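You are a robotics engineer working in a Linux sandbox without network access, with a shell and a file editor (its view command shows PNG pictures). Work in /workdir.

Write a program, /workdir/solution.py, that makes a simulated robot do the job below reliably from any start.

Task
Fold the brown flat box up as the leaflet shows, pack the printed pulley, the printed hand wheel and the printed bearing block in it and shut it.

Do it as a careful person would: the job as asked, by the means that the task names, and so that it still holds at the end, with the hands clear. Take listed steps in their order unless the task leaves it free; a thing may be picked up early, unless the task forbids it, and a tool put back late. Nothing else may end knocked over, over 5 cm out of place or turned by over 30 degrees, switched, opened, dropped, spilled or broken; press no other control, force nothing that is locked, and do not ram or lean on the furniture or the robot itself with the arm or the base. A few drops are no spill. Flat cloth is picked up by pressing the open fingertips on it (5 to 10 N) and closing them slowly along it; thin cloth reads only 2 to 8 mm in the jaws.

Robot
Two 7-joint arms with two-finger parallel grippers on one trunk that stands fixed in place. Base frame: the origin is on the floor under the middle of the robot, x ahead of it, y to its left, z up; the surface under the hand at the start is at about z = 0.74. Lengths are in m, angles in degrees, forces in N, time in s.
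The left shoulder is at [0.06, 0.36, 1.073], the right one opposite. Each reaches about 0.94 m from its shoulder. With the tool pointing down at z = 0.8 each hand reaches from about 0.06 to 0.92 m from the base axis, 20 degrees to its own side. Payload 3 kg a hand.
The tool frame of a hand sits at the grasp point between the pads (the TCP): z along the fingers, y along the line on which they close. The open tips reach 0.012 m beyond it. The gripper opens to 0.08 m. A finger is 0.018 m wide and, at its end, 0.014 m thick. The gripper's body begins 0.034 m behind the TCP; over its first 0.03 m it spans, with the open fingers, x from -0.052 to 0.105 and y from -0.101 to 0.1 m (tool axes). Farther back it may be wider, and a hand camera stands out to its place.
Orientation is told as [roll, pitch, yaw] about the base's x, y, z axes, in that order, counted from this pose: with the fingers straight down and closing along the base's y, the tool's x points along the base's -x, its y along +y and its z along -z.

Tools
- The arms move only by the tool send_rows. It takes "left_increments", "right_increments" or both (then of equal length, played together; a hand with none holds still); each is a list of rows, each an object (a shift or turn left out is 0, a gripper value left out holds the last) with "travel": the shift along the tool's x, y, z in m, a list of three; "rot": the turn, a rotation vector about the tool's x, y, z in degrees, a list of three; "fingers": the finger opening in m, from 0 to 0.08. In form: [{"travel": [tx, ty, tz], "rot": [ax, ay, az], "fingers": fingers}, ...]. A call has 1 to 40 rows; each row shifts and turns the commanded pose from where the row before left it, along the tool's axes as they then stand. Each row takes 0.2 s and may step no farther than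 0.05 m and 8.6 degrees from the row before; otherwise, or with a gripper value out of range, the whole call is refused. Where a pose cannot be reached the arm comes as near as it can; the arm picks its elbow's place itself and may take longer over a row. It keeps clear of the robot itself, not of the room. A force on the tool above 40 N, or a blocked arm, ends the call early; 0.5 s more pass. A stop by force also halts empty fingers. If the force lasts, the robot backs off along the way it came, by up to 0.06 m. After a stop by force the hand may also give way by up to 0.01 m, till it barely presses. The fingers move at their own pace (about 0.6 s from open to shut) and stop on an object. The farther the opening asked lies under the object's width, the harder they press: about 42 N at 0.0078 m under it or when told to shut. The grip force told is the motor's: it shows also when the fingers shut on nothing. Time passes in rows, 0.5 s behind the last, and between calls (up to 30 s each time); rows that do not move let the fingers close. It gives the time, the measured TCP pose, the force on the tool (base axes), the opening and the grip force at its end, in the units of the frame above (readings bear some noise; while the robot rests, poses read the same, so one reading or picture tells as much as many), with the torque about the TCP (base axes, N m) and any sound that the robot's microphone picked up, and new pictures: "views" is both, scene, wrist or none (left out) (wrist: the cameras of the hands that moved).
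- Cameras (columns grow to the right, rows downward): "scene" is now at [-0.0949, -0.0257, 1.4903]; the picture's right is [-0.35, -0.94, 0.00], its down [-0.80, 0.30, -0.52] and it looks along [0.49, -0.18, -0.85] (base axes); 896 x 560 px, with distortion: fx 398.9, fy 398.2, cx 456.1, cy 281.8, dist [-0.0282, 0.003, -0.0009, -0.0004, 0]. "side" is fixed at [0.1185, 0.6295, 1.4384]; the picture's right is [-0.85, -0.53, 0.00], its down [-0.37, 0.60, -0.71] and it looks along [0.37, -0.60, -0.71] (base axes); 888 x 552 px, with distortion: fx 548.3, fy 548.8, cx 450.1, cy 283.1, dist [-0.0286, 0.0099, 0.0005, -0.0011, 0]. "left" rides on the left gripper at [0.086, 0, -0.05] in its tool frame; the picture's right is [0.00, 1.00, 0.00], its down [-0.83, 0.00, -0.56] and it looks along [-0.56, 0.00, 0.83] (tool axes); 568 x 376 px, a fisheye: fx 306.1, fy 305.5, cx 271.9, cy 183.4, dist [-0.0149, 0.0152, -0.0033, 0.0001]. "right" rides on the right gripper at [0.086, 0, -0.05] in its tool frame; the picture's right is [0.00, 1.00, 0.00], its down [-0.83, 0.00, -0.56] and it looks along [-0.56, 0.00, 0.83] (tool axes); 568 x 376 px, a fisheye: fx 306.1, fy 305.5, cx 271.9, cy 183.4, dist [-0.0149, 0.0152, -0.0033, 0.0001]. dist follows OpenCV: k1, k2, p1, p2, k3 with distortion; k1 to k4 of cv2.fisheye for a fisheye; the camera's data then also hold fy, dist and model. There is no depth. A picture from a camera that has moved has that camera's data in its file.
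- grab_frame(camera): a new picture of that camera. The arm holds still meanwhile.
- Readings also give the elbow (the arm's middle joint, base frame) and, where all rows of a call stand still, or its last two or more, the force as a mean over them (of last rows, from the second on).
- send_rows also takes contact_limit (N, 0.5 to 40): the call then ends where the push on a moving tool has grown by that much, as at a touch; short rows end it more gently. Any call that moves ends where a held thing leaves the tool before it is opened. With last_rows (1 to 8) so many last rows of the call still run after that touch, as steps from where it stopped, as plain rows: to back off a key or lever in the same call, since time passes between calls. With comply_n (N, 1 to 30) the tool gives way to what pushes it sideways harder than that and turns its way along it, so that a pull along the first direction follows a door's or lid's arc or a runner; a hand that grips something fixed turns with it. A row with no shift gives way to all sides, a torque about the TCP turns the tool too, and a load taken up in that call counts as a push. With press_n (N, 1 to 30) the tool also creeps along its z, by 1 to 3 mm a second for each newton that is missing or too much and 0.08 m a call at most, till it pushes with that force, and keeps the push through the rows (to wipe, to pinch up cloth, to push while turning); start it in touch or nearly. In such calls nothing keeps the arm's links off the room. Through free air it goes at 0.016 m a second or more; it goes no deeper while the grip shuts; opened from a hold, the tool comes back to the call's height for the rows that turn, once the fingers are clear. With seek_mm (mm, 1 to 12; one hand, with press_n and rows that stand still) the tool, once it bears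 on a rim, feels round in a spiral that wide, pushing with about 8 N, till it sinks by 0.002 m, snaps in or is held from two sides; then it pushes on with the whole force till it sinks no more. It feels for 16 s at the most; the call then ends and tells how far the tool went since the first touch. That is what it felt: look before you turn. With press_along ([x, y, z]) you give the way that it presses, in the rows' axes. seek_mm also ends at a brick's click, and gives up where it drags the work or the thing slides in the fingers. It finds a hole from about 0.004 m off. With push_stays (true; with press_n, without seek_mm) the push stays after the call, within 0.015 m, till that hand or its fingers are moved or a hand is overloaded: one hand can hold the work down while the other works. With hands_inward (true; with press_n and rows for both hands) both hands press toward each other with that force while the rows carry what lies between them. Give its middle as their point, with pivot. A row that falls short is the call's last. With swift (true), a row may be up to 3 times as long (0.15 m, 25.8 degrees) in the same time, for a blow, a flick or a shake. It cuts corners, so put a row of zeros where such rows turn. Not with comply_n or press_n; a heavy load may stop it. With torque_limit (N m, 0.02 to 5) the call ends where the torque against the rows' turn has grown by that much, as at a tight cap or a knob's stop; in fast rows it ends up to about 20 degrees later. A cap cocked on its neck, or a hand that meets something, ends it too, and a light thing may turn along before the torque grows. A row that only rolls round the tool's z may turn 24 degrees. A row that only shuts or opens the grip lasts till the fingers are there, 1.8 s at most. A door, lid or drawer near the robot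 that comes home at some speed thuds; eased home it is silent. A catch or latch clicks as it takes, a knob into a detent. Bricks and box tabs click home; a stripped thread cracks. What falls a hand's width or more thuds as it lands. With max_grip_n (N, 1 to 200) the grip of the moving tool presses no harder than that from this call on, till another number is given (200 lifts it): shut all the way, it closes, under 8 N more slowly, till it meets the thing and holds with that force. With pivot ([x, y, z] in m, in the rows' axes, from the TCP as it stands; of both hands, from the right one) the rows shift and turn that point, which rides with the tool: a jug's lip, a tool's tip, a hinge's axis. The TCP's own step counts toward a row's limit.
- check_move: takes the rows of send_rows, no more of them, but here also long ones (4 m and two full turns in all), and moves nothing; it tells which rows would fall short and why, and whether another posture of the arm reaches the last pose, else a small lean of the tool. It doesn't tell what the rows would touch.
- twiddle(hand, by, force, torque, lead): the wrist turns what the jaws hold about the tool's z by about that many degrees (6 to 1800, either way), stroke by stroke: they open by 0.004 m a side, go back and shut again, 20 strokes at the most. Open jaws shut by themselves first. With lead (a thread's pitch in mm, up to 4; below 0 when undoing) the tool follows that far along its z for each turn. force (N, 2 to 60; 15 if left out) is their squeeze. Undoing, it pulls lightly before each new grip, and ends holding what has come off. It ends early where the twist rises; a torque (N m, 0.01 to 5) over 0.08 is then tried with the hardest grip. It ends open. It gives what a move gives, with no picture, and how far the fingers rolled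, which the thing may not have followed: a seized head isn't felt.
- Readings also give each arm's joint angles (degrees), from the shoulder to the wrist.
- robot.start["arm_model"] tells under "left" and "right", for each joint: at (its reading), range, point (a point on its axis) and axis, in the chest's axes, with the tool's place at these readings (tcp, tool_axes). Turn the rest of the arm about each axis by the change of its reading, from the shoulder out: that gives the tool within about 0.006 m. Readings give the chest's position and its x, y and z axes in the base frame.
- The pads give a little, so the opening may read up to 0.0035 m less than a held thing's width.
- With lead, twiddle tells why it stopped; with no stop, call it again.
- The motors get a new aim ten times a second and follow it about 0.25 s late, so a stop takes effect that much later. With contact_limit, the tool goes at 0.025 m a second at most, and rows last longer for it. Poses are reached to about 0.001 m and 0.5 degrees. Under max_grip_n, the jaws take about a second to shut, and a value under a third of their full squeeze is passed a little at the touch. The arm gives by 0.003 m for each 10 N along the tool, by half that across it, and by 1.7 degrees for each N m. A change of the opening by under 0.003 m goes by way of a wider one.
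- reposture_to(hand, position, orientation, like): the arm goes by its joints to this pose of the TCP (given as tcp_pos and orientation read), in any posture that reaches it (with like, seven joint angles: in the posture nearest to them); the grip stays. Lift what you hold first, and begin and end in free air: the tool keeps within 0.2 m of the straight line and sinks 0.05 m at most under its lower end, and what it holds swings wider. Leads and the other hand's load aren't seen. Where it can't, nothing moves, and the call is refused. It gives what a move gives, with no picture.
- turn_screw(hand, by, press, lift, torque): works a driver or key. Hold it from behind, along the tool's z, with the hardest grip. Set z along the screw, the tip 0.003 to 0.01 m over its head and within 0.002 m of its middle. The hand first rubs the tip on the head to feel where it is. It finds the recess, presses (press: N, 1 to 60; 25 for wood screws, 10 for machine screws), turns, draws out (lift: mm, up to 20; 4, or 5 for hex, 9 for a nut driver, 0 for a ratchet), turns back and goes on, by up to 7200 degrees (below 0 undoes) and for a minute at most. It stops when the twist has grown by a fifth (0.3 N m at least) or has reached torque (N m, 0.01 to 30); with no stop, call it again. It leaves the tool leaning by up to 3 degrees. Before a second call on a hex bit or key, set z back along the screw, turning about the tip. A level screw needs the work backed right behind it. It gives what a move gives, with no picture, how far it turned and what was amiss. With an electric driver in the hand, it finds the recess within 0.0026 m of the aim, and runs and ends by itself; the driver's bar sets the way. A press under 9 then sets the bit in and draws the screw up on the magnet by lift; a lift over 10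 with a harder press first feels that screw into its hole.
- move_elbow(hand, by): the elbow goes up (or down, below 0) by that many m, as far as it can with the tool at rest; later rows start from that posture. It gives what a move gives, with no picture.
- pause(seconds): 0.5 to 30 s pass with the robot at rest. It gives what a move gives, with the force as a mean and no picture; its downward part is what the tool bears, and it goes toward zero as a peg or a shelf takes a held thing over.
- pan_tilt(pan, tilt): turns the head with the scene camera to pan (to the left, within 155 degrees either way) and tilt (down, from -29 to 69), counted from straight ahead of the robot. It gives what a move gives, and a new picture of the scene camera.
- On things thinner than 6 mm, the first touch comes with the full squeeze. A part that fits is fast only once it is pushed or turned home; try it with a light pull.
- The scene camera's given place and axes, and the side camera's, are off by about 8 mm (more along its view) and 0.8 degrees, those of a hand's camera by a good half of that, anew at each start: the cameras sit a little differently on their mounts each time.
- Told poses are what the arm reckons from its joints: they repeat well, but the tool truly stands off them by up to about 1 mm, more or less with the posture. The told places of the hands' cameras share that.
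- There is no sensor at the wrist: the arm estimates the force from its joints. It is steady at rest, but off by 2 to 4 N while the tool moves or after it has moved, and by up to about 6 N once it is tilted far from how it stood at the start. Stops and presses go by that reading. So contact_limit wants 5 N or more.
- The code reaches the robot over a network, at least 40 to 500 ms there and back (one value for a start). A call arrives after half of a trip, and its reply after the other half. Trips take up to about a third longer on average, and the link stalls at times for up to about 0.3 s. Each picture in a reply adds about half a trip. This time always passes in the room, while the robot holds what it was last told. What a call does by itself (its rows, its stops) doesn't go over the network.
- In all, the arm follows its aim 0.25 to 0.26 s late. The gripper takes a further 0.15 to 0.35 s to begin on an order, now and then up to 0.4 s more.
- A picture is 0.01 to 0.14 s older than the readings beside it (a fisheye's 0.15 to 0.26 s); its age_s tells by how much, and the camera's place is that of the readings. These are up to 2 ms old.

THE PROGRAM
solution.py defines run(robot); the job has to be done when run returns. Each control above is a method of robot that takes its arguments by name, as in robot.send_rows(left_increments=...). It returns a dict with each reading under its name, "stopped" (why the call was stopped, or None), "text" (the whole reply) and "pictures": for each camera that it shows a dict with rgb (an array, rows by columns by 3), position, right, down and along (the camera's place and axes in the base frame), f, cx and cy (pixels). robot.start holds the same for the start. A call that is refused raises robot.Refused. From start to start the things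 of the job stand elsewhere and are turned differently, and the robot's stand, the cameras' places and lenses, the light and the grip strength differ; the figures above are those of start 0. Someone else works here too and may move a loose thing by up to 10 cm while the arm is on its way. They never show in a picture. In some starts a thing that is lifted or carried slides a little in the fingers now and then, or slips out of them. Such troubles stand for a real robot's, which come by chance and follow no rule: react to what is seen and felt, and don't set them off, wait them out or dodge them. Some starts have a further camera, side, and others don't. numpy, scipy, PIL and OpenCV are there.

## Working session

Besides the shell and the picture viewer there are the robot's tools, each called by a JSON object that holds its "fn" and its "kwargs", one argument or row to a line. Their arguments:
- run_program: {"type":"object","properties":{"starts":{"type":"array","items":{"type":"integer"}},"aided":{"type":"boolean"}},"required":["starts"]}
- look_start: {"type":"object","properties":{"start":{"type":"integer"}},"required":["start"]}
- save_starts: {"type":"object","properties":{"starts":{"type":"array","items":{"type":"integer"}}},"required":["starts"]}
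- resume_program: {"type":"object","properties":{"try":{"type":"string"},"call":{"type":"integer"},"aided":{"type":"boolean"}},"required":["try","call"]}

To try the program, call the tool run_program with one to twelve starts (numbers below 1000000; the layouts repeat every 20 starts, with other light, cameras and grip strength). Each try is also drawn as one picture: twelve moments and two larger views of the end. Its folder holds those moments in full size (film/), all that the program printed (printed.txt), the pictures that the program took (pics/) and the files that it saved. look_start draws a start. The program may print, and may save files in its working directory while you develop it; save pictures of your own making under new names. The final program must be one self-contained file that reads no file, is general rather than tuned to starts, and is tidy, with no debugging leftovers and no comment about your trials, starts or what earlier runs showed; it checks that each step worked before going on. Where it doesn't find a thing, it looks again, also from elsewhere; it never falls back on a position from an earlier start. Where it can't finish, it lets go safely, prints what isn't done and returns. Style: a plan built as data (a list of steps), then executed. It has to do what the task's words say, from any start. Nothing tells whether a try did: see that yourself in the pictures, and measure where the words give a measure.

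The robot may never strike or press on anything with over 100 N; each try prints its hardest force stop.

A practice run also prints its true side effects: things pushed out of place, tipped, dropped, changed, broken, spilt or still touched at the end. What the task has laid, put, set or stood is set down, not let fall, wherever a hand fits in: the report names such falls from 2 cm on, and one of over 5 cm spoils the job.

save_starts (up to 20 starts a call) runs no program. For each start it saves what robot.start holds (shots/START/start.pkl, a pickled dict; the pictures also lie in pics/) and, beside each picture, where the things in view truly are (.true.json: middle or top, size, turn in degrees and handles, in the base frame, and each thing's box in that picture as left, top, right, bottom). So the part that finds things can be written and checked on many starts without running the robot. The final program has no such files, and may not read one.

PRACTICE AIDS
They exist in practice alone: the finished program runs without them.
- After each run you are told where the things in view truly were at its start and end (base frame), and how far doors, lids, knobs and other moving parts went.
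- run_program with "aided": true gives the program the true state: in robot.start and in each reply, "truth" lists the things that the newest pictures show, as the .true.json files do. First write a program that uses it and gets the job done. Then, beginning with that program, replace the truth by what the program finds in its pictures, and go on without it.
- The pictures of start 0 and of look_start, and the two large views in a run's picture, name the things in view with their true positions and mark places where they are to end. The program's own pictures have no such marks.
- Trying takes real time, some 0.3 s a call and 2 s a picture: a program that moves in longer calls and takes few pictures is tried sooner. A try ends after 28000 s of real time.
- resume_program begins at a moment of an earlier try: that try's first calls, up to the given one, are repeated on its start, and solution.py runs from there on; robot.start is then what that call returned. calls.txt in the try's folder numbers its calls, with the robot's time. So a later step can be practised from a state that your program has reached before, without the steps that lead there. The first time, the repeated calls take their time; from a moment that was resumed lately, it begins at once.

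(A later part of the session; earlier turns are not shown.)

```bash
cd /workdir && ls && ls dev && wc -l dev/*.py && cat dev/core.py
```

```text
__pycache__
dev
pics
runs
shots
solution.py
start0
both.py
build.sh
cam.py
clr.py
core.py
core_v3.py
ctrl.npy
dbg.py
dbg_v3.py
dry.py
e1.py
e2.py
e3.py
e4.py
e5.py
e6.py
e7.py
e8.py
e9.py
fake.py
fitk.py
fitprobe.py
fitprobe2.py
fitprobe3.py
keyposes.py
kin.py
lib0.py
lib1.py
m0.png
m1.png
montage.py
pairs.py
plan.py
shots.py
show.sh
steps.py
steps_v1.py
steps_v2.py
steps_v3.py
t_all.py
t_fake.py
t_fake2.py
t_trace.py
vis.py
vision.py
x1.py
    11 dev/both.py
    20 dev/cam.py
     9 dev/clr.py
   170 dev/core.py
   166 dev/core_v3.py
    87 dev/dbg.py
    58 dev/dbg_v3.py
    32 dev/dry.py
    32 dev/e1.py
    13 dev/e2.py
     7 dev/e3.py
     8 dev/e4.py
    12 dev/e5.py
     6 dev/e6.py
    17 dev/e7.py
     7 dev/e8.py
    13 dev/e9.py
    78 dev/fake.py
    33 dev/fitk.py
    19 dev/fitprobe.py
    18 dev/fitprobe2.py
    33 dev/fitprobe3.py
    18 dev/keyposes.py
    62 dev/kin.py
    31 dev/lib0.py
    74 dev/lib1.py
    14 dev/montage.py
    25 dev/pairs.py
    48 dev/plan.py
     7 dev/shots.py
   653 dev/steps.py
   346 dev/steps_v1.py
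   443 dev/steps_v2.py
   443 dev/steps_v3.py
    38 dev/t_all.py
    15 dev/t_fake.py
    16 dev/t_fake2.py
    13 dev/t_trace.py
    24 dev/vis.py
   322 dev/vision.py
    10 dev/x1.py
  3451 total
"""Folds a flat mailer box up with two arms, packs three printed parts in it and shuts it."""
from collections import namedtuple

import cv2
import numpy as np
from scipy.spatial.transform import Rotation

HANDS = ('left', 'right')
TOOL_DOWN = np.diag([-1.0, 1.0, -1.0])
TIP_AHEAD = 0.012           # finger ends beyond the TCP
FINGER_Y = 0.0135           # pad to the outer face of a finger's end
FINGER_X = 0.009            # half a finger's width
TABLE_Z = 0.74
SHOULDER = {'left': np.array([0.06, 0.36]), 'right': np.array([0.06, -0.36])}


class Trouble(Exception):
    """A step did not come out as it should."""


def sind(a):
    return np.sin(np.radians(a))


def cosd(a):
    return np.cos(np.radians(a))


def turn2(a):
    return np.array([[cosd(a), -sind(a)], [sind(a), cosd(a)]])


def wrap(a):
    return (a + 180.0) % 360.0 - 180.0


# ---------------------------------------------------------------- poses
# A pose is [x, y, z, yaw, lean_x, lean_y, jaws]: the middle of the finger ends, the turn about the
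# vertical, the way the wrist leans (degrees) and the opening.

def pose(x, y, z, yaw, lean=(0, 0), jaws=0.0):
    return np.array([x, y, z, yaw, lean[0], lean[1], jaws], float)


def axes_of(p):
    lean = Rotation.from_rotvec(np.radians([-p[5], p[4], 0.0]))
    return (lean * Rotation.from_euler('z', p[3], degrees=True)).as_matrix() @ TOOL_DOWN


def corner_drop(p):
    """How far the lowest corner of the fingers lies under their middle."""
    R = axes_of(p)
    return FINGER_X * abs(R[2, 0]) + (FINGER_Y + p[6] / 2) * abs(R[2, 1])


def raised(p, dz):
    return p + np.array([0, 0, dz, 0, 0, 0, 0])


def changed(p, **parts):
    q = np.array(p, float)
    for name, value in parts.items():
        q[dict(x=0, y=1, z=2, yaw=3, lean=slice(4, 6), jaws=6)[name]] = value
    return q


class Frame:
    """A place and a turn on the table."""

    def __init__(self, x, y, yaw):
        self.xy, self.yaw = np.array([x, y], float), float(yaw)

    def point(self, xy):
        return self.xy + np.asarray(xy, float) @ turn2(self.yaw).T

    def local(self, xy):
        return (np.asarray(xy, float) - self.xy) @ turn2(self.yaw)

    def out(self, p):
        return np.r_[self.point(p[:2]), p[2] + TABLE_Z, p[3] + self.yaw, turn2(self.yaw) @ p[4:6], p[6]]

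    def into(self, p):
        return np.r_[self.local(p[:2]), p[2] - TABLE_Z, p[3] - self.yaw, p[4:6] @ turn2(self.yaw), p[6]]


class Arms:
    """Moves both hands along lists of poses and keeps track of what they were told."""

    def __init__(self, robot):
        self.robot, self.last, self.clicks = robot, robot.start, 0
        self.aim = {hand: pose(0, 0, 0, 0, jaws=self.last[hand + '_gripper_width']) for hand in HANDS}
        for hand in HANDS:
            self.aim[hand][3] = {'left': -75, 'right': 90}[hand]
            self.settle(hand)

    def measured(self, hand):
        Q = Rotation.from_euler('xyz', self.last[hand + '_orientation'], degrees=True).as_matrix()
        up = Q[:, 2]
        slant = np.hypot(up[0], up[1])
        lean = up[:2] / max(slant, 1e-9) * np.degrees(np.arctan2(slant, up[2]))
        Z = Rotation.from_rotvec(np.radians([lean[1], -lean[0], 0.0])).as_matrix() @ Q
        yaw = self.aim[hand][3] + wrap(np.degrees(np.arctan2(Z[1, 0], Z[0, 0])) - self.aim[hand][3])
        return np.r_[np.array(self.last[hand + '_tcp_pos']) - TIP_AHEAD * up, yaw, lean, self.width(hand)]

    def width(self, hand):
        return self.last[hand + '_gripper_width']

    def force(self, hand):
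        return np.array(self.last[hand + '_ft_force'])

    def give(self, hand, force):
        """How far the arm yields to a force on the tool."""
        radial = self.aim[hand][:2] - SHOULDER[hand]
        radial /= np.linalg.norm(radial)
        along, up = force[:2] @ radial, force[2]
        return 1e-3 * np.r_[0.33 * force[:2] + radial * (0.13 * along + 0.17 * up), 0.39 * up + 0.17 * along]

    def settle(self, hand):
        """Takes the measured pose as the commanded one."""
        self.aim[hand] = changed(self.measured(hand), jaws=self.aim[hand][6])

    def rows(self, hand, poses, step, turn):
        rows, now = [], self.aim[hand]
        for goal in poses:
            count = 1
            while True:
                way = [now + (goal - now) * k / count for k in range(count + 1)]
                axes = [axes_of(p) for p in way]
                tcps = [p[:3] - TIP_AHEAD * R[:, 2] for p, R in zip(way, axes)]
                shifts = [R.T @ (b - a) for R, a, b in zip(axes, tcps, tcps[1:])]
                turns = [Rotation.from_matrix(A.T @ B).as_rotvec(degrees=True) for A, B in zip(axes, axes[1:])]
                over = max(np.linalg.norm(shifts, axis=1).max() / step, np.linalg.norm(turns, axis=1).max() / turn,
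                           abs(goal[3] - now[3]) / count / turn)
                if over <= 1.001:
                    break
                count = max(count + 1, int(count * over))
            for shift, rot in zip(shifts, turns):
                rows.append({'travel': shift.tolist(), 'rot': rot.tolist(), 'fingers': float(np.clip(goal[6], 0, 0.08))})
            now = goal
        self.aim[hand] = np.array(now, float)
        return rows

    def move(self, ways, step=0.04, turn=8.0, **options):
        """Plays {hand: [poses]}; tells why it stopped, or None."""
        rows = {hand: self.rows(hand, poses, step, turn) for hand, poses in ways.items()}
        count = max(map(len, rows.values()))
        for first in range(0, count, 40):
            part = {hand + '_increments': (r + [{}] * (count - len(r)))[first:first + 40] for hand, r in rows.items()}
            self.last = self.robot.send_rows(**part, **options)
            self.clicks += str(self.last.get('heard')).count('click')
            if self.last['stopped']:
                for hand in rows if 'contact_limit' in options and '40 N' not in self.last['stopped'] else HANDS:
                    self.settle(hand)
                break
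        return self.last['stopped']

    def reposture(self, hand, goal, like):
        """Goes to a pose by the joints, in the posture nearest to the given one."""
        R = axes_of(goal)
        angles = Rotation.from_matrix(R @ TOOL_DOWN).as_euler('xyz', degrees=True)
        self.last = self.robot.reposture_to(hand=hand, position=(goal[:3] - TIP_AHEAD * R[:, 2]).tolist(),
                                            orientation=angles.tolist(), like=list(like))
        self.aim[hand] = changed(goal, jaws=self.aim[hand][6])
        self.settle(hand)

    def joints(self, hand):
        return np.array(self.last[hand + '_joint angles'])

    def pause(self, seconds):
        self.last = self.robot.pause(seconds=seconds)
```

```bash
cd /workdir && cat dev/steps.py
```

```text
# ---------------------------------------------------------------- the hands, in the box's frame

CLEAR = 0.13                # finger ends at this height pass over the walls
REST = {'left': pose(0.55, 0.5, 0.96, -90), 'right': pose(0.55, -0.3, 0.96, 90)}
POSTURE = {'left': [-16, 1, 0, 133, 0, 46, -106], 'right': [7, -1, 0, 136, 0, 45, -83]}
AWAY = {'left': 1, 'right': -1}
OTHER = {'left': 'right', 'right': 'left'}


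class Panel:
    """A flat panel as one finger works on it: `crease` is the point of its crease in line with the finger."""

    def __init__(self, crease, outward, length, yaw, face=FINGER_Y):
        self.crease, self.outward = np.array(crease, float), np.array(outward, float)
        self.length, self.yaw, self.face = length, yaw, face

    def finger(self, out, up, lean=(0, 0)):
        """The hand with its foremost lower edge so far out from the crease and so high."""
        p = pose(*(self.crease + self.outward * (out + self.face)), up, self.yaw, lean)
        return raised(p, corner_drop(p))


class Hands:
    """Moves and touches that the steps are made of."""

    def __init__(self, robot):
        self.robot, self.arms, self.box, self.gripper = robot, Arms(robot), Frame(0, 0, 0), None

    def at(self, hand):
        return self.box.into(self.arms.aim[hand])

    def reached(self, hand):
        return self.box.into(self.arms.measured(hand))

    def lag(self, hand):
        return (self.reached(hand) - self.at(hand))[:3]

    def felt(self, hand):
        force = self.arms.force(hand)
        return np.r_[force[:2] @ turn2(self.box.yaw), force[2]]

    def go(self, step=0.04, turn=8.0, options=None, **ways):
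        """Moves hands along poses; tells whether a touch that was asked for ended the move."""
        ways, options = {hand: [self.box.out(p) for p in poses] for hand, poses in ways.items()}, options or {}
        stopped = self.arms.move(ways, step, turn, **options)
        for _ in range(3):
            if stopped and 'left the tool' in stopped:
                stopped = self.arms.move({hand: poses[-1:] for hand, poses in ways.items()}, step, turn, **options)
        if 'out of reach' in self.arms.last['text'] or stopped and ('contact_limit' not in options or '40 N' in stopped):
            raise Trouble(f'a move was cut short: {stopped or "out of reach"}')
        return bool(stopped)

    def over(self, hand, goal, height=CLEAR):
        """The way up, across and down to a pose."""
        now, top = self.at(hand), max(height, goal[2])
        return [changed(now, z=max(now[2], top)), changed(goal, z=top), goal]

    def easy_yaw(self, hand, yaw):
        """Of a yaw and its opposite, the one nearer to the middle of the wrist's range, as the arm stands."""
        middle = self.at(hand)[3] - AWAY[hand] * (self.arms.joints(hand)[6] + 45)
        return middle + (yaw - middle + 90) % 180 - 90

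    def rest(self, *hands):
        """Takes hands up and out of the way, and their arms back to the usual posture."""
        ways = {hand: [changed(self.at(hand), z=max(CLEAR, self.at(hand)[2])), self.box.into(REST[hand])]
                for hand in hands if np.abs(self.arms.aim[hand] - REST[hand]).max() > 1e-6}
        if ways:
            self.go(**ways)
        self.gripper = None
        for hand in ways:
            if np.abs(self.arms.joints(hand) - POSTURE[hand]).max() > 12 or np.abs(self.lag(hand)).max() > 0.003:
                self.arms.reposture(hand, REST[hand], POSTURE[hand])

    def let_go(self):
        """Sets down what a hand carries, opens what grips, and draws both hands up."""
        for hand in HANDS:
            self.arms.settle(hand)
            gripping = hand == self.gripper and self.arms.width(hand) - self.at(hand)[6] > 0.0012
            if gripping and self.arms.width(hand) > 0.03:
                self.arms.move({hand: [self.box.out(changed(self.at(hand), z=0.01))]}, contact_limit=7)
            if gripping:
                self.arms.move({hand: [changed(self.arms.aim[hand], jaws=min(0.08, self.arms.width(hand) + 0.045))]},
                               max_grip_n=200)
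        self.arms.move({hand: [raised(self.arms.aim[hand], np.clip(0.2 - self.at(hand)[2], 0.01, 0.13))] for hand in HANDS}, step=0.015)

    def loaded(self, hand, p, force):
        """Where to aim so that the hand stands at p while this force acts on it."""
        R = turn2(self.box.yaw)
        give = self.arms.give(hand, np.r_[R @ force[:2], force[2]])
        return p - np.r_[give[:2] @ R, give[2], 0, 0, 0, 0]

    def pin(self, hand, spot, drag=(0, 0), newtons=26, level=CARD, hover=0.002):
        """Presses the card on the table and keeps on pressing; drags on it against the other hand's push."""
        want = np.r_[-np.array(drag, float), newtons]
        self.arms.settle(hand)
        self.go(**{hand: [changed(spot, z=level + corner_drop(spot) + hover)]}, step=0.02)
        idle, touch = self.felt(hand), changed(spot, z=level + 0.5 * corner_drop(spot))
        way = [touch, self.loaded(hand, touch, 0.8 * want)]
        for _ in range(4):
            self.go(**{hand: way}, step=0.004)
            lack = want - (self.felt(hand) - idle)
            if np.abs(lack).max() < 3:
                return
            way = [self.loaded(hand, way[-1], np.clip(lack, -9, 9))]
        if abs(lack[2]) > 7:
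            raise Trouble('the card could not be held down')

    def feel_floor(self, hand, panel):
        """A height just clear of the table, from a light touch on the flat panel."""
        spot = panel.finger(panel.length - 0.012, 0)
        self.go(**{hand: [changed(spot, z=CARD + 0.003)]}, step=0.015)
        self.arms.settle(hand)
        for depth in (0.0015, 0.003, 0.0045):
            self.go(**{hand: [changed(spot, z=CARD - depth)]}, step=0.0015)
            top = self.reached(hand)[2]
            if top - (CARD - depth) > 0.0012:
                self.go(**{hand: [changed(spot, z=0.008)]})
                return top - CARD + 0.0009
        raise Trouble('no card under the fingers')

    def feel_rim(self, hand, panel, floor):
        """Comes down beside a panel and in until it touches; tells how far out its rim is."""
        outside = panel.length + 0.005
        self.go(**{hand: [panel.finger(outside, np.clip(self.at(hand)[2], 0.008, 0.04)), panel.finger(outside, floor + 0.0015)]},
                step=0.015)
        self.arms.settle(hand)
        self.go(**{hand: [panel.finger(outside, floor)]}, step=0.001)
        idle = self.felt(hand)
        for out in panel.length - np.arange(0, 0.0121, 0.002):
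            self.go(**{hand: [panel.finger(out, floor)]}, step=0.0015)
            lag = self.lag(hand)[:2] @ panel.outward
            if lag / 0.0004 + (self.felt(hand) - idle)[:2] @ panel.outward > 5.5:
                return out + lag
        raise Trouble('the rim of a panel was not felt')

    def bears(self, hand, outward):
        """Whether the hand is held back from moving inward."""
        return (self.lag(hand) / 0.0004 + self.felt(hand))[:2] @ outward > 6

    def lift_panel(self, hand, panel, floor, top=34, bite=11, hold=0):
        """Lifts a flat panel by friction on its rim, so that it keeps a small angle; tells how far off its rim lay."""
        for _ in range(4):
            shift = self.feel_rim(hand, panel, floor) - panel.length
            way = []
            for a in np.linspace(0, top, 7):
                p = panel.finger(shift + panel.length * cosd(a), floor + panel.length * sind(a))
                way.append(self.loaded(hand, p, np.r_[panel.outward * bite, -0.25 * bite * (a > 0)]))
            self.go(**{hand: way}, step=0.0025)
            held = self.bears(hand, panel.outward)
            if held and hold:
                self.arms.pause(hold)
            self.go(**{hand: [panel.finger(panel.length + 0.008, panel.length * sind(top))]}, step=0.015)
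            if held:
                return shift
        raise Trouble('a panel could not be lifted')

    def sweep_panel(self, hand, panel, floor, top, reach, lean=(0, 0), start=10, hold=6, firmly=False):
        """Pushes a lifted panel over and holds it there until the crease has set; `firmly` presses it to its stop."""
        L = panel.length
        shift = self.feel_rim(hand, panel, floor) - L * cosd(start) if start < 20 else 0
        if abs(shift) > 0.008:
            raise Trouble('a panel is not where it was')
        way = []
        for a in np.linspace(start, top, int((top - start) / 10) + 2):
            if a < 90:
                out, up = L * cosd(a) + CARD / 2 * sind(a), np.clip(L * sind(a) - 0.008, floor + 0.001, reach)
                if start >= 20:
                    up = min(up, np.interp(a, [55, 88], [0.012, reach]))
                force = np.r_[panel.outward * np.interp(a, [20, 60], [10, 6]), np.interp(a, [20, 70], [-2, 0])]
            else:
                out, up = reach * cosd(a) + CARD / 2 * sind(a), CARD / 2 + reach * sind(a) - CARD / 2 * cosd(a)
                out -= firmly * np.interp(a, [100, top], [0, 0.005])
                force = 0.2 / reach * np.r_[panel.outward * sind(a), -cosd(a)]
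            p = panel.finger(shift + out, up, np.array(lean) * np.interp(out, [0.01, 0.035], [1, 0]))
            way.append((a, self.loaded(hand, p, force)))
        self.go(**{hand: [p for a, p in way]}, step=0.007)
        for _ in range(4 * firmly):
            if self.lag(hand)[2] < 0.005:
                self.go(**{hand: [raised(self.at(hand), -0.0025)]}, step=0.0025)
        self.arms.pause(hold)
        self.go(**{hand: [way[-1][1]]}, step=0.003)
        self.go(**{hand: [p for a, p in way[::-1] if a >= 70] + [panel.finger(L + 0.008, reach + 0.005)]}, step=0.015)

    def start_panel(self, hand, panel, top, reach, lean=(0, 0), hold=2):
        """Folds a panel that lies flat."""
        self.go(**{hand: [panel.finger(panel.length + 0.006, 0.04)]})
        floor = self.feel_floor(hand, panel)
        self.lift_panel(hand, panel, floor)
        self.sweep_panel(hand, panel, floor, top, reach, lean, hold=hold)

    def finish_panel(self, hand, panel, top, reach, lean, **how):
        """Folds on a panel that stands up a little."""
        self.go(**{hand: [panel.finger(panel.length + 0.008, 0.04), panel.finger(panel.length + 0.008, 0.01)]})
        self.sweep_panel(hand, panel, 0.004, top, reach, lean, start=25, **how)


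# ---------------------------------------------------------------- looking

HEAD_AIMS = ((8, 52), (25, 45), (-15, 52))
VIEW_HEIGHT, VIEW_LEAN, VIEW_REACH = 0.18, 22, 0.68


class Eyes(Hands):
    """Keeps the box's place and the angles of its panels up to date."""

    def __init__(self, robot):
        super().__init__(robot)
        self.angles, self.mounts = {}, {camera: np.zeros(6) for camera in MOUNT_SPREAD}
        self.scene = self.table = None

    def picture(self, camera):
        around = (0.5, 0.1)
        if camera != 'scene':
            around = self.arms.aim[camera][:2]
            self.arms.pause(0.5)
        return Picture(camera, self.robot.grab_frame(camera=camera)['pictures'][camera], self.mounts, around)

    def view(self, target, yaw=0):
        """A picture from the right hand's camera, looking down on a place on the table from as near as it reaches."""
        ahead = turn2(yaw) @ (1, 0)
        tips = target + 0.027 * ahead
        wrist = tips + 0.11 * ahead - SHOULDER['right']
        back = wrist * min(0, VIEW_REACH / np.linalg.norm(wrist) - 1)
        goal = pose(*(tips + 0.45 * back), TABLE_Z + VIEW_HEIGHT, yaw, VIEW_LEAN * ahead + 110 * back, 0.08)
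        self.go(right=self.over('right', self.box.into(goal)))
        return self.picture('right')

    def expect_unmoved(self):
        """Raises if card shows where the last look had bare table."""
        fresh = self.picture('scene').card() * self.scene.bare()
        if cv2.morphologyEx(fresh, cv2.MORPH_OPEN, np.ones((2, 2), np.uint8)).sum() > 80:
            raise Trouble('the box has been moved')

    def approach(self, **goals):
        """Brings hands over their work, and makes sure that the box is still under them."""
        self.go(**{hand: self.over(hand, goal) for hand, goal in goals.items()})
        self.expect_unmoved()

    def survey(self):
        """Finds the flat box, and corrects the cameras' mounts by its outline."""
        self.rest(*HANDS)
        for pan, tilt in HEAD_AIMS:
            self.arms.last = self.robot.pan_tilt(pan=pan, tilt=tilt)
            self.scene = self.picture('scene')
            box, _, share = fit_box([self.scene], search_box(self.scene, {}), {}, {}, True, (0.03, 0.02, 0.012, 0.006, 0.003))
            if share > 0.5:
                break
        else:
            raise Trouble('the flat box was not found')
        pictures = [self.scene] + [self.view(box.point((0, 0.04)), yaw) for yaw in (180, 90, 0)]
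        self.rest('right')
        self.expect_unmoved()
        self.box, _, share = fit_box(pictures, box, {}, {}, True)
        if share < 0.5:
            raise Trouble('the pictures of the box do not agree')
        self.table = Table(self.scene, self.box, {})

    def found(self):
        return self.table is not None

    def look(self, shapes=({},), at=0.0):
        """Looks at the box anew. `shapes` are the angles that the last step may have left, the likeliest first.

        The hand's camera takes a closer look at this place along the box, unless that is None."""
        self.rest(*HANDS)
        self.scene = self.picture('scene')
        pictures, box = [self.scene], self.box
        for searched in (False, True):
            shape = best_shape(pictures, box, self.angles, shapes)
            if searched:
                box = search_box(self.scene, {**self.angles, **shape})
            box, _, share = fit_box(pictures, box, {**self.angles, **shape}, {}, searches=(0.03, 0.02, 0.012, 0.006))
            if share > 0.5:
                break
        if at is not None:
            pictures.append(self.view(box.point((0, at))))
            self.rest('right')
        shape = best_shape(pictures, box, self.angles, shapes)
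        loose = {**{name: 3 for name, angle in self.angles.items() if angle}, **{name: 12 for name in shape}}
        box, angles, share = fit_box(pictures, box, {**self.angles, **shape}, loose, searches=(0.012, 0.006, 0.003, 0.003))
        if share < 0.5:
            raise Trouble('the box was not recognised')
        self.box, self.angles = box, angles
        self.table = Table(self.scene, box, angles)

    def stands(self, name, least):
        """Looks whether a panel stays folded up by this angle."""
        self.look([{name: a} for a in sorted(range(0, 111, 10), key=lambda a: abs(a - least - 10))],
                  at=np.mean(PANELS[name][3], axis=0)[1])
        return self.angles[name] >= least


# ---------------------------------------------------------------- the steps

# Where the box is best laid for a stretch of the work, between which bounds the arms can do that work, and which
# rectangles (x, y to x, y in the box's frame) want free table.
< truncated lines 299-388 >
...(**{hand: [grip(92, 0.025)]})
        self.go(**{hand: [grip(92, 0.025, 0.055)]}, step=0.02)

    def raise_front(self):
        front = Panel((0, -END_Y), (0, -1), FRONT_L, 0)
        self.approach(left=FLOOR_HOLD, right=front.finger(FRONT_L - 0.012, 0.06))
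        self.pin('left', FLOOR_HOLD, (0, -3))
        floor = self.feel_floor('right', front)
        shift = self.lift_panel('right', front, floor, top=28, hold=3)
        self.go(right=[front.finger(FRONT_L + 0.005, 0.01), front.finger(FRONT_L + 0.005, floor + 0.0015)], step=0.015)
        self.arms.settle('right')
        self.go(right=[front.finger(FRONT_L + 0.004, floor), pusher(0, floor, shift)], step=0.0015)
        self.go(right=[pusher(a, floor, shift) for a in (5, 10, 15, 20, 25, 30, 40, 50, 60, 70, 80, 90)], step=0.005)
        self.arms.pause(4)
        self.go(right=[pusher(a, floor, shift) for a in (75, 60, 45, 35)] + [front.finger(FRONT_L + 0.005, 0.07)], step=0.015)

    def roll_front(self):
        """Rolls the front wall's inner half over the ears and down to the floor.

        The wall's top presses the ears down, which stands the sides upright; easing off lets the ears slip under it."""
        start = min(30, self.angles['front'] - 15)
        self.approach(left=FLOOR_HOLD, right=changed(pusher(start, jaws=0.024), y=-0.235))
        self.pin('left', FLOOR_HOLD, (0, -3))
        self.arms.settle('right')
        self.go(right=[pusher(a, jaws=0.024) for a in np.linspace(start, 100, 8)], step=0.006)
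        for y, z in ((-0.077, 0.074), (-0.072, 0.067), (-0.08, 0.063), (-0.078, 0.055), (-0.077, 0.048), (-0.076, 0.055), (-0.0745, 0.049)):
            self.go(right=[roller(y, z, 25, 0.024)], step=0.004)
        self.rest('left')
        for spot in ((-0.0625, 0.047, 25, 0.036), (-0.06, 0.038, 12, 0.036), (-0.0586, 0.026, 0, 0.036), (-0.067, 0.017, 0, 0.027),
                     (-0.0726, 0.012, 0, 0.022)):
            if self.lag('right')[2] > 0.009:
                raise Trouble('the inner wall sits on the ears')
            self.go(right=[roller(*spot)], step=0.004)
        pinch = roller(-0.0895, 0.012)
        self.grip_card('right', pinch, 3 * CARD)
        self.go(right=[pinch], options={'max_grip_n': 6})
        self.go(right=[changed(pinch, z=0.002)], step=0.002)
        self.go(right=[pinch], step=0.004)
        self.go(right=[changed(pinch, jaws=0.05)], options={'max_grip_n': 200})
        self.go(right=[changed(pinch, z=0.1, jaws=0.05)], step=0.02)
        self.latch_front()

    def latch_front(self):
        """Presses on the wall's top, so that its tabs click into the floor."""
        top = pose(0, -0.088, 0.1, 90)
        self.go(right=[top, changed(top, z=0.06)], step=0.02)
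        self.go(right=[changed(top, z=0.045)], step=0.002)
        self.arms.pause(2)
        self.go(right=[changed(top, z=0.07)], step=0.01)

    def front_raised(self):
        self.look([{'front': f, 'top': t} for t in (0, 25, 50) for f in range(60, -1, -10)], at=-0.12)
        return self.angles['front'] > 22

    def front_locked(self):
        rolled = [{'front': f, 'top': t, 'inner': i} for t, i in ((90, 90), (50, 0), (25, 0), (50, 40)) for f in range(90, -1, -10)]
        self.look(rolled, at=-0.07)
        return self.angles['front'] > 82 and self.angles['top'] + self.angles['inner'] > 160 and self.arms.clicks >= 2

    def holds(self, name, gap=-0.02):
        """Whether a part lies in the box, this far from its walls."""
        place = self.table.parts.get(name)
        return bool(place) and (np.abs(self.box.local(place.point(outline_of(PARTS[name])))) < (0.085 - gap, 0.084 - gap)).all()

    def locate(self, name):
        """A part's place: from the scene camera or else from the hand's, which looks round the box for it."""
        if name in self.table.parts:
            return self.table.parts[name]
        for spot in ((0, 0), (0.12, -0.25), (-0.06, -0.25), (0.2, 0), (0, 0.25)):
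            target = self.box.point(spot)
            place = find_part(self.view(target), PARTS[name], Grid(target - 0.25, target + 0.25, 0.002))
            if place:
                return place
        raise Trouble(f'the {name} was not found')

    def grip_for(self, name, place):
        """A grip across a part with room for the fingers; close to the shoulder the wrist leans away from it."""
        part, inside = PARTS[name], np.abs(self.box.local(place.xy)).max() < SIDE_X
        jaws = min(0.08, part.width + (0.014 if inside else 0.028))
        fingers = np.array([(x, s * y) for x in (-FINGER_X, FINGER_X) for y in (jaws / 2, jaws / 2 + FINGER_Y) for s in (-1, 1)])

        def merit(yaw):
            points = Frame(*place.xy, self.box.yaw + yaw).point(fingers)
            walls = (np.abs(self.box.local(points)) - (0.087, 0.089)).max(axis=1) * (-1 if inside else 1)
            room = min(self.table.gap(points, name), walls.min() - 0.004, 0.012)
            return room + 0.01 * ROOM.read(self.table.top, points).mean() - 0.00005 * abs(yaw)

        yaws = range(-60, 121, 15) if part.length == part.width else [(place.yaw - self.box.yaw + 60) % 180 - 60]
        yaw, radial = max(yaws, key=merit), self.box.local(place.xy) - self.box.local(SHOULDER['right'])
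        ahead = turn2(yaw) @ (1, 0)
        lean = np.interp(np.linalg.norm(radial), [0.28, 0.35], [13, 0]) * (ahead @ radial > 0)
        return pose(*self.box.local(place.xy), GRIP_Z + CARD * inside, yaw, lean * ahead, jaws)

    def spot_for(self, name):
        """A part's own place in the box, or the nearest one that is free for it and the fingers."""
        part = PARTS[name]
        points = np.vstack([outline_of(part), [(x, s * (part.width / 2 + 0.02)) for x in (-FINGER_X, FINGER_X) for s in (-1, 1)]])

        def merit(xy):
            room = min(self.table.gap(self.box.point(xy + points), name), 0.08 - np.abs(xy + points).max(), 0.004)
            return room - 0.02 * np.linalg.norm(xy - part.place)

        return max(Grid((-0.05, -0.05), (0.051, 0.051), 0.004).xy.reshape(-1, 2), key=merit)

    def pack(self, name):
        part, place = PARTS[name], self.locate(name)
        for _ in range(4):
            grip = self.grip_for(name, place)
            self.go(right=self.over('right', changed(grip, z=0.062), 0.1))
            seen = find_part(self.picture('right'), part, Grid(place.xy - 0.15, place.xy + 0.15, 0.001))
            if not seen:
                raise Trouble(f'the {name} is gone from under the hand')
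            moved, place = np.linalg.norm(seen.xy - place.xy), seen
            if moved < 0.015:
                break
        else:
            raise Trouble(f'the {name} does not lie still')
        grip = self.grip_for(name, place)
        self.go(right=[changed(grip, z=0.062), changed(grip, z=0.032)], step=0.02)
        if self.go(right=[grip], step=0.005, options={'contact_limit': 8}):
            raise Trouble(f'the fingers met something beside the {name}')
        down = pose(*self.spot_for(name), GRIP_Z + CARD - 0.0005, 0, (np.hypot(*grip[4:6]), 0))
        self.gripper = 'right'
        for way in ([changed(grip, jaws=0)], self.over('right', changed(down, z=0.07), 0.078), [changed(down, z=0.036)]):
            self.go(right=way, step=0.025)
            if abs(self.arms.width('right') - part.width) > 0.008:
                raise Trouble(f'the {name} is not in the jaws')
        self.go(right=[down], step=0.004, options={'contact_limit': 7})
        opened = changed(self.at('right'), jaws=self.arms.width('right') + 0.012)
        self.go(right=[opened])
        self.go(right=[changed(opened, z=0.09)], step=0.025)

    def packed(self, name):
        self.look(at=None)
        if self.holds(name):
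            place = find_part(self.view(self.box.xy), PARTS[name], Grid(self.box.xy - 0.12, self.box.xy + 0.12, 0.001))
            self.table.parts[name] = place or self.table.parts[name]
        return self.holds(name, 0.005)

    def fold_far_wing(self):
        hold, wing = pose(-0.018, 0.205, 0.03, 90, (-18, -8)), Panel((WING_X, 0.276), (1, 0), WING_L, -90)
        self.approach(right=hold, left=changed(wing.finger(WING_L + 0.006, 0.1), y=0.33))
        self.pin('right', hold, (5, 0))
        if self.angles.get('far wing', 0) < 25:
            self.start_panel('left', wing, 156, 0.034, (0, 14), hold=6)
        else:
            self.finish_panel('left', wing, 160, 0.034, (0, 14))

    def fold_near_wing(self):
        near, wide = pose(0.014, 0.285, 0.03, 0, (14, 18)), pose(0.03, 0.302, 0.03, 0, (14, 18))
        wing, flat = Panel((-WING_X, 0.212), (-1, 0), WING_L, 90), self.angles.get('near wing', 0) < 25
        self.approach(left=near if flat else wide, right=changed(wing.finger(WING_L + 0.006, 0.1), y=0.18))
        if flat:
            self.pin('left', near, (-5, 0))
            self.start_panel('right', wing, 68, 0.03)
            self.go(left=[changed(near, z=0.015), changed(wide, z=0.015)], step=0.015)
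        self.pin('left', wide, (-3, 0), 28)
        self.finish_panel('right', wing, 162, 0.035, (0, -18))

    def fold_flap(self):
        """Folds the flap only so far that it keeps some spring, with which it holds the lid shut."""
        hold = pose(0.025, 0.207, 0.03, 90, (0, -5))
        lifted, pushed = Panel((-0.028, FLAP_Y), (0, 1), FLAP_L, 0), Panel((0, FLAP_Y), (0, 1), FLAP_L, -90, FINGER_X)
        flat = self.angles.get('flap', 0) < 25
        start = (lifted if flat else pushed).finger(FLAP_L + 0.008, 0.06)
        self.approach(right=hold, left=start)
        self.pin('right', hold, (0, 4))
        if flat:
            floor = self.feel_floor('left', lifted)
            self.lift_panel('left', lifted, floor)
            self.go(left=[changed(start, y=start[1] + 0.02, z=0.1), pushed.finger(FLAP_L + 0.02, 0.1), pushed.finger(FLAP_L + 0.008, 0.03)])
            self.sweep_panel('left', pushed, floor + 0.001, 114, 0.032, (0, 20))
        else:
            self.finish_panel('left', pushed, 116, 0.032, (0, 20))

    def shut(self):
        self.raise_lid()
        self.lean_lid()
        self.tuck_flap()

    def raise_lid(self):
        """With the box held down by its front wall, takes the flap and swings the back wall up until it keeps an angle."""
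        def grip(a, jaws, up=0.022):
            lean = 90 - self.angles['flap'] - 0.72 * a
            return pose(0, END_Y + LID_REACH * cosd(a) + up * sind(lean), CARD / 2 + LID_REACH * sind(a) + up * cosd(lean), 0,
                        (0, lean), jaws)

        hold = pose(0, -0.081, WALL + 0.003, 90, (0, -35))
        hold = raised(hold, 0.5 * corner_drop(hold))
        self.approach(right=raised(hold, 0.02), left=grip(0, 0.036, 0.065))
        self.arms.settle('right')
        self.go(right=[hold, self.loaded('right', hold, np.array([0, 0, 14]))], step=0.004)
        self.arms.settle('left')
        self.go(left=[grip(0, 0.036)], step=0.02)
        self.grip_card('left', grip(0, 0))
        self.go(left=[grip(a, 0) for a in np.linspace(0, 72, 13)[1:]], step=0.015)
        self.arms.pause(3)
        self.go(left=[grip(a, 0) for a in np.linspace(72, 26, 5)[1:]], step=0.025)
        self.go(left=[grip(26, 0.036)])
        self.go(left=[grip(26, 0.036, 0.065)])

    def lean_lid(self):
        """Pushes the lid from behind until the back wall stands and the lid leans over the box."""
        def leaner(y, z, lean, jaws):
            """The hand with the lower outer edge of its foremost finger at y, z."""
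            span = FINGER_Y + jaws / 2
            return pose(0, y + span * cosd(lean), z - span * sind(lean), 0, (0, lean), jaws)

        def swing(a, jaws):
            return leaner(END_Y + LID_REACH * cosd(a), LID_REACH * sind(a) - np.interp(a, [50, 90], [0.008, 0.03]),
                          np.interp(a, [40, 90], [32, 42]), jaws)

        behind = leaner(END_Y + LID_REACH + 0.01, 0.06, 32, 0)
        self.go(left=[changed(behind, z=self.at('left')[2]), behind])
        self.go(left=[swing(a, 0) for a in (18, 24, 30, 36, 43, 50, 60)], step=0.012)
        self.go(left=[swing(60, jaws) for jaws in np.arange(0.01, 0.081, 0.01)] + [swing(a, 0.08) for a in (70, 80, 90)], step=0.012)
        self.go(left=[leaner(END_Y - r * cosd(a) + CARD / 2 * sind(a), WALL + r * sind(a) + CARD / 2 * cosd(a), 44, 0.08)
                      for a, r in ((80, 0.13), (70, 0.115), (60, 0.1), (50, 0.09), (45, 0.085))], step=0.008)
        self.go(left=[astride(40)], step=0.005)

    def tuck_flap(self):
        """Lowers the lid while the other hand pushes the flap in behind the front wall."""
        def tucker(y, z=0.065):
            return pose(0, y - FINGER_X * cosd(18), z - FINGER_X * sind(18), 90, (0, -18))

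        def lower(angles, newtons):
            self.go(left=[self.loaded('left', astride(a), np.array([0, 0.5, newtons])) for a in angles], step=0.003, turn=1.2)

        now = self.at('right')
        self.go(right=[raised(now, 0.012), changed(now, y=-0.15, z=0.07), tucker(-0.135, 0.04)], step=0.02)
        self.arms.settle('right')
        lower((30, 24, 19), 3)
        self.go(right=[tucker(-0.115, 0.04), tucker(-END_Y - CARD / 2, 0.04)], step=0.004)
        self.go(right=[tucker(-0.108, 0.04), tucker(-0.112), tucker(-0.078)], step=0.004)
        lower((16, 12), 5)
        self.go(right=[tucker(-0.12)], step=0.01)
        lower((8, 4, 0, -2), 6)
        self.arms.pause(6)
        self.go(left=[raised(self.at('left'), 0.012)], step=0.002)
        self.go(left=[raised(self.at('left'), 0.08)], step=0.015)

    def is_shut(self):
        self.look([{'back': 90, 'lid': a, 'flap': 90} for a in (90, 85, 80, 70, 60, 45, 30, 15)]
                  + [{'back': b, 'lid': a} for b in range(80, -1, -10) for a in (60, 45, 30, 15, 0)], at=None)
        return self.angles['back'] > 80 and self.angles['back'] + self.angles['lid'] > 176


def roller(y, z, lean=0, jaws=0.0):
    """The hand at the front wall, with the lower edge of its inner pad at y, z."""
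    return pose(0, y - jaws / 2 * cosd(lean), z - jaws / 2 * sind(lean), 0, (0, -lean), jaws)


def pusher(a, floor=0.0, shift=0.0, jaws=0.0):
    """The hand under the front wall's rim while the wall rises to this angle."""
    r, lean = shift + np.interp(a, [0, 20, 45, 60, 100], [0.105, 0.101, 0.095, 0.092, 0.089]), np.interp(a, [30, 90], [0, 25])
    return roller(-END_Y - r * cosd(a) - FINGER_Y * cosd(lean), floor + r * sind(a) - FINGER_Y * sind(lean), lean, jaws)


def astride(a, low=0.04):
    """The open hand with one finger behind the back wall and the other on the lid, which stands open by this angle."""
    back = np.array([END_Y + CARD / 2, low])
    hinge = np.array([END_Y + CARD / 2 * sind(a), WALL + CARD / 2 * cosd(a)])
    along = np.array([-cosd(a), sind(a)])
    ahead = (back - hinge) @ along
    front = hinge + along * (ahead + np.sqrt(0.08 ** 2 - (back - hinge) @ (back - hinge) + ahead ** 2))
    return pose(0, *(back + front) / 2, 0, (0, np.degrees(np.arctan2(front[1] - back[1], back[0] - front[0]))), 0.08)
```

```bash
cd /workdir && cat dev/plan.py && cat dev/build.sh && cat dev/show.sh
```

```text
# ---------------------------------------------------------------- the plan

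# A step's action and its check are each a method of the job, followed by its arguments.
Step = namedtuple('Step', 'name action check')
PLAN = [
    Step('find the flat box', (Job.survey,), (Job.found,)),
    Step('fold the near side up', (Job.fold_side, 'near'), (Job.stands, 'near side', 76)),
    Step('make room for the walls', (Job.slide, 'walls'), (Job.in_place, 'walls')),
    Step('fold the far side up', (Job.fold_side, 'far'), (Job.stands, 'far side', 76)),
    *[Step(f'fold the {where} {end} ear in', (Job.fold_ear, where, end), (Job.stands, f'{where} {end} ear', 68))
      for end in ALONG for where in ACROSS],
    Step('raise the front wall', (Job.raise_front,), (Job.front_raised,)),
    Step('roll the front wall over and lock it', (Job.roll_front,), (Job.front_locked,)),
    *[Step(f'pack the {name}', (Job.pack, name), (Job.packed, name)) for name in PARTS],
    Step('make room for the wings', (Job.slide, 'wings'), (Job.in_place, 'wings')),
    Step('fold the far wing in', (Job.fold_far_wing,), (Job.stands, 'far wing', 83)),
    Step('fold the near wing in', (Job.fold_near_wing,), (Job.stands, 'near wing', 83)),
    Step('make room for the lid', (Job.slide, 'lid'), (Job.in_place, 'lid')),
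    Step('fold the flap in', (Job.fold_flap,), (Job.stands, 'flap', 52)),
    Step('raise the back wall and shut the lid', (Job.shut,), (Job.is_shut,)),
]
ATTEMPTS = 4


def attempt(job, step, task):
    """Runs a step's action or check; after a trouble the hands let go."""
    method, *arguments = task
    try:
        return method(job, *arguments)
    except (Trouble, job.robot.Refused) as trouble:
        print(f'{step.name}: {trouble}')
        job.let_go()


def run(robot):
    job = Job(robot)
    for number, step in enumerate(PLAN):
        for _ in range(ATTEMPTS):
            attempt(job, step, step.action)
            if attempt(job, step, step.check):
                break
        else:
            job.let_go()
            print('Not done:', '; '.join(left.name for left in PLAN[number:]))
            return
    print('The box is folded, packed and shut.')
#!/bin/bash
# build.sh final | build.sh dev [UNTIL [RUN CALL]] : dev = with logging; RUN CALL = state of a step start (see '>' lines of the log)
cd /workdir
if [ "$1" = final ]; then cat dev/core.py dev/vision.py dev/steps.py dev/plan.py > solution.py; python3 -m py_compile solution.py; exit; fi
python3 - "$2" "$3" "$4" > /tmp/head.py <<'P'
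import sys,json,glob
print()
if sys.argv[1]: print('UNTIL=%s'%sys.argv[1])
import os
if os.environ.get('TRIES'): print('ATTEMPTS=%s'%os.environ['TRIES'])
if sys.argv[2]:
    print('CALL0=%s'%sys.argv[3])
    for l in open(glob.glob('runs/%s_*'%sys.argv[2])[0]+'/state.jsonl'):
        j=json.loads(l)
        if j['call']==int(sys.argv[3]): print('STATE=%r'%j)
P
cat dev/core.py dev/vision.py dev/steps.py dev/plan.py /tmp/head.py dev/dbg.py $EXTRA > solution.py; python3 -m py_compile solution.py
#!/bin/bash
# show.sh RUN[_startN]... : step summary (F=1: only failures) ; show.sh -v RUN[_startN] FROM TO : all moves between two calls
cd /workdir
if [ "$1" = -v ]; then awk -v a=$3 -v b=$4 '/^ *>?c[0-9]+/{n=$1; gsub(/[^0-9]/,"",n)} n+0>=a&&n+0<=b' runs/$2*/log.txt | sed 's/^  //; s/ t[0-9]* / /; s/stopped in row.*its limit at//; s/(the readings are[^|]*//' | cut -c1-${W:-200}; exit; fi
for r in "$@"; do for d in runs/${r}*; do echo "== $d"; awk '/^>/{c=$1; next} /^</{$1=c; print; next} /^!/{print; next} /heard: [^c]/{print}' $d/log.txt | sed 's/fold the //; s/ sh\([01]\)/ \1/; s/a move was cut short: stopped in//; s/the force on the tool passed its limit//' | { [ -n "$F" ] && grep -v " ok " || cat; } | cut -c1-${W:-150}; grep -A12 Traceback $d/printed.txt | tail -6; done; done
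```

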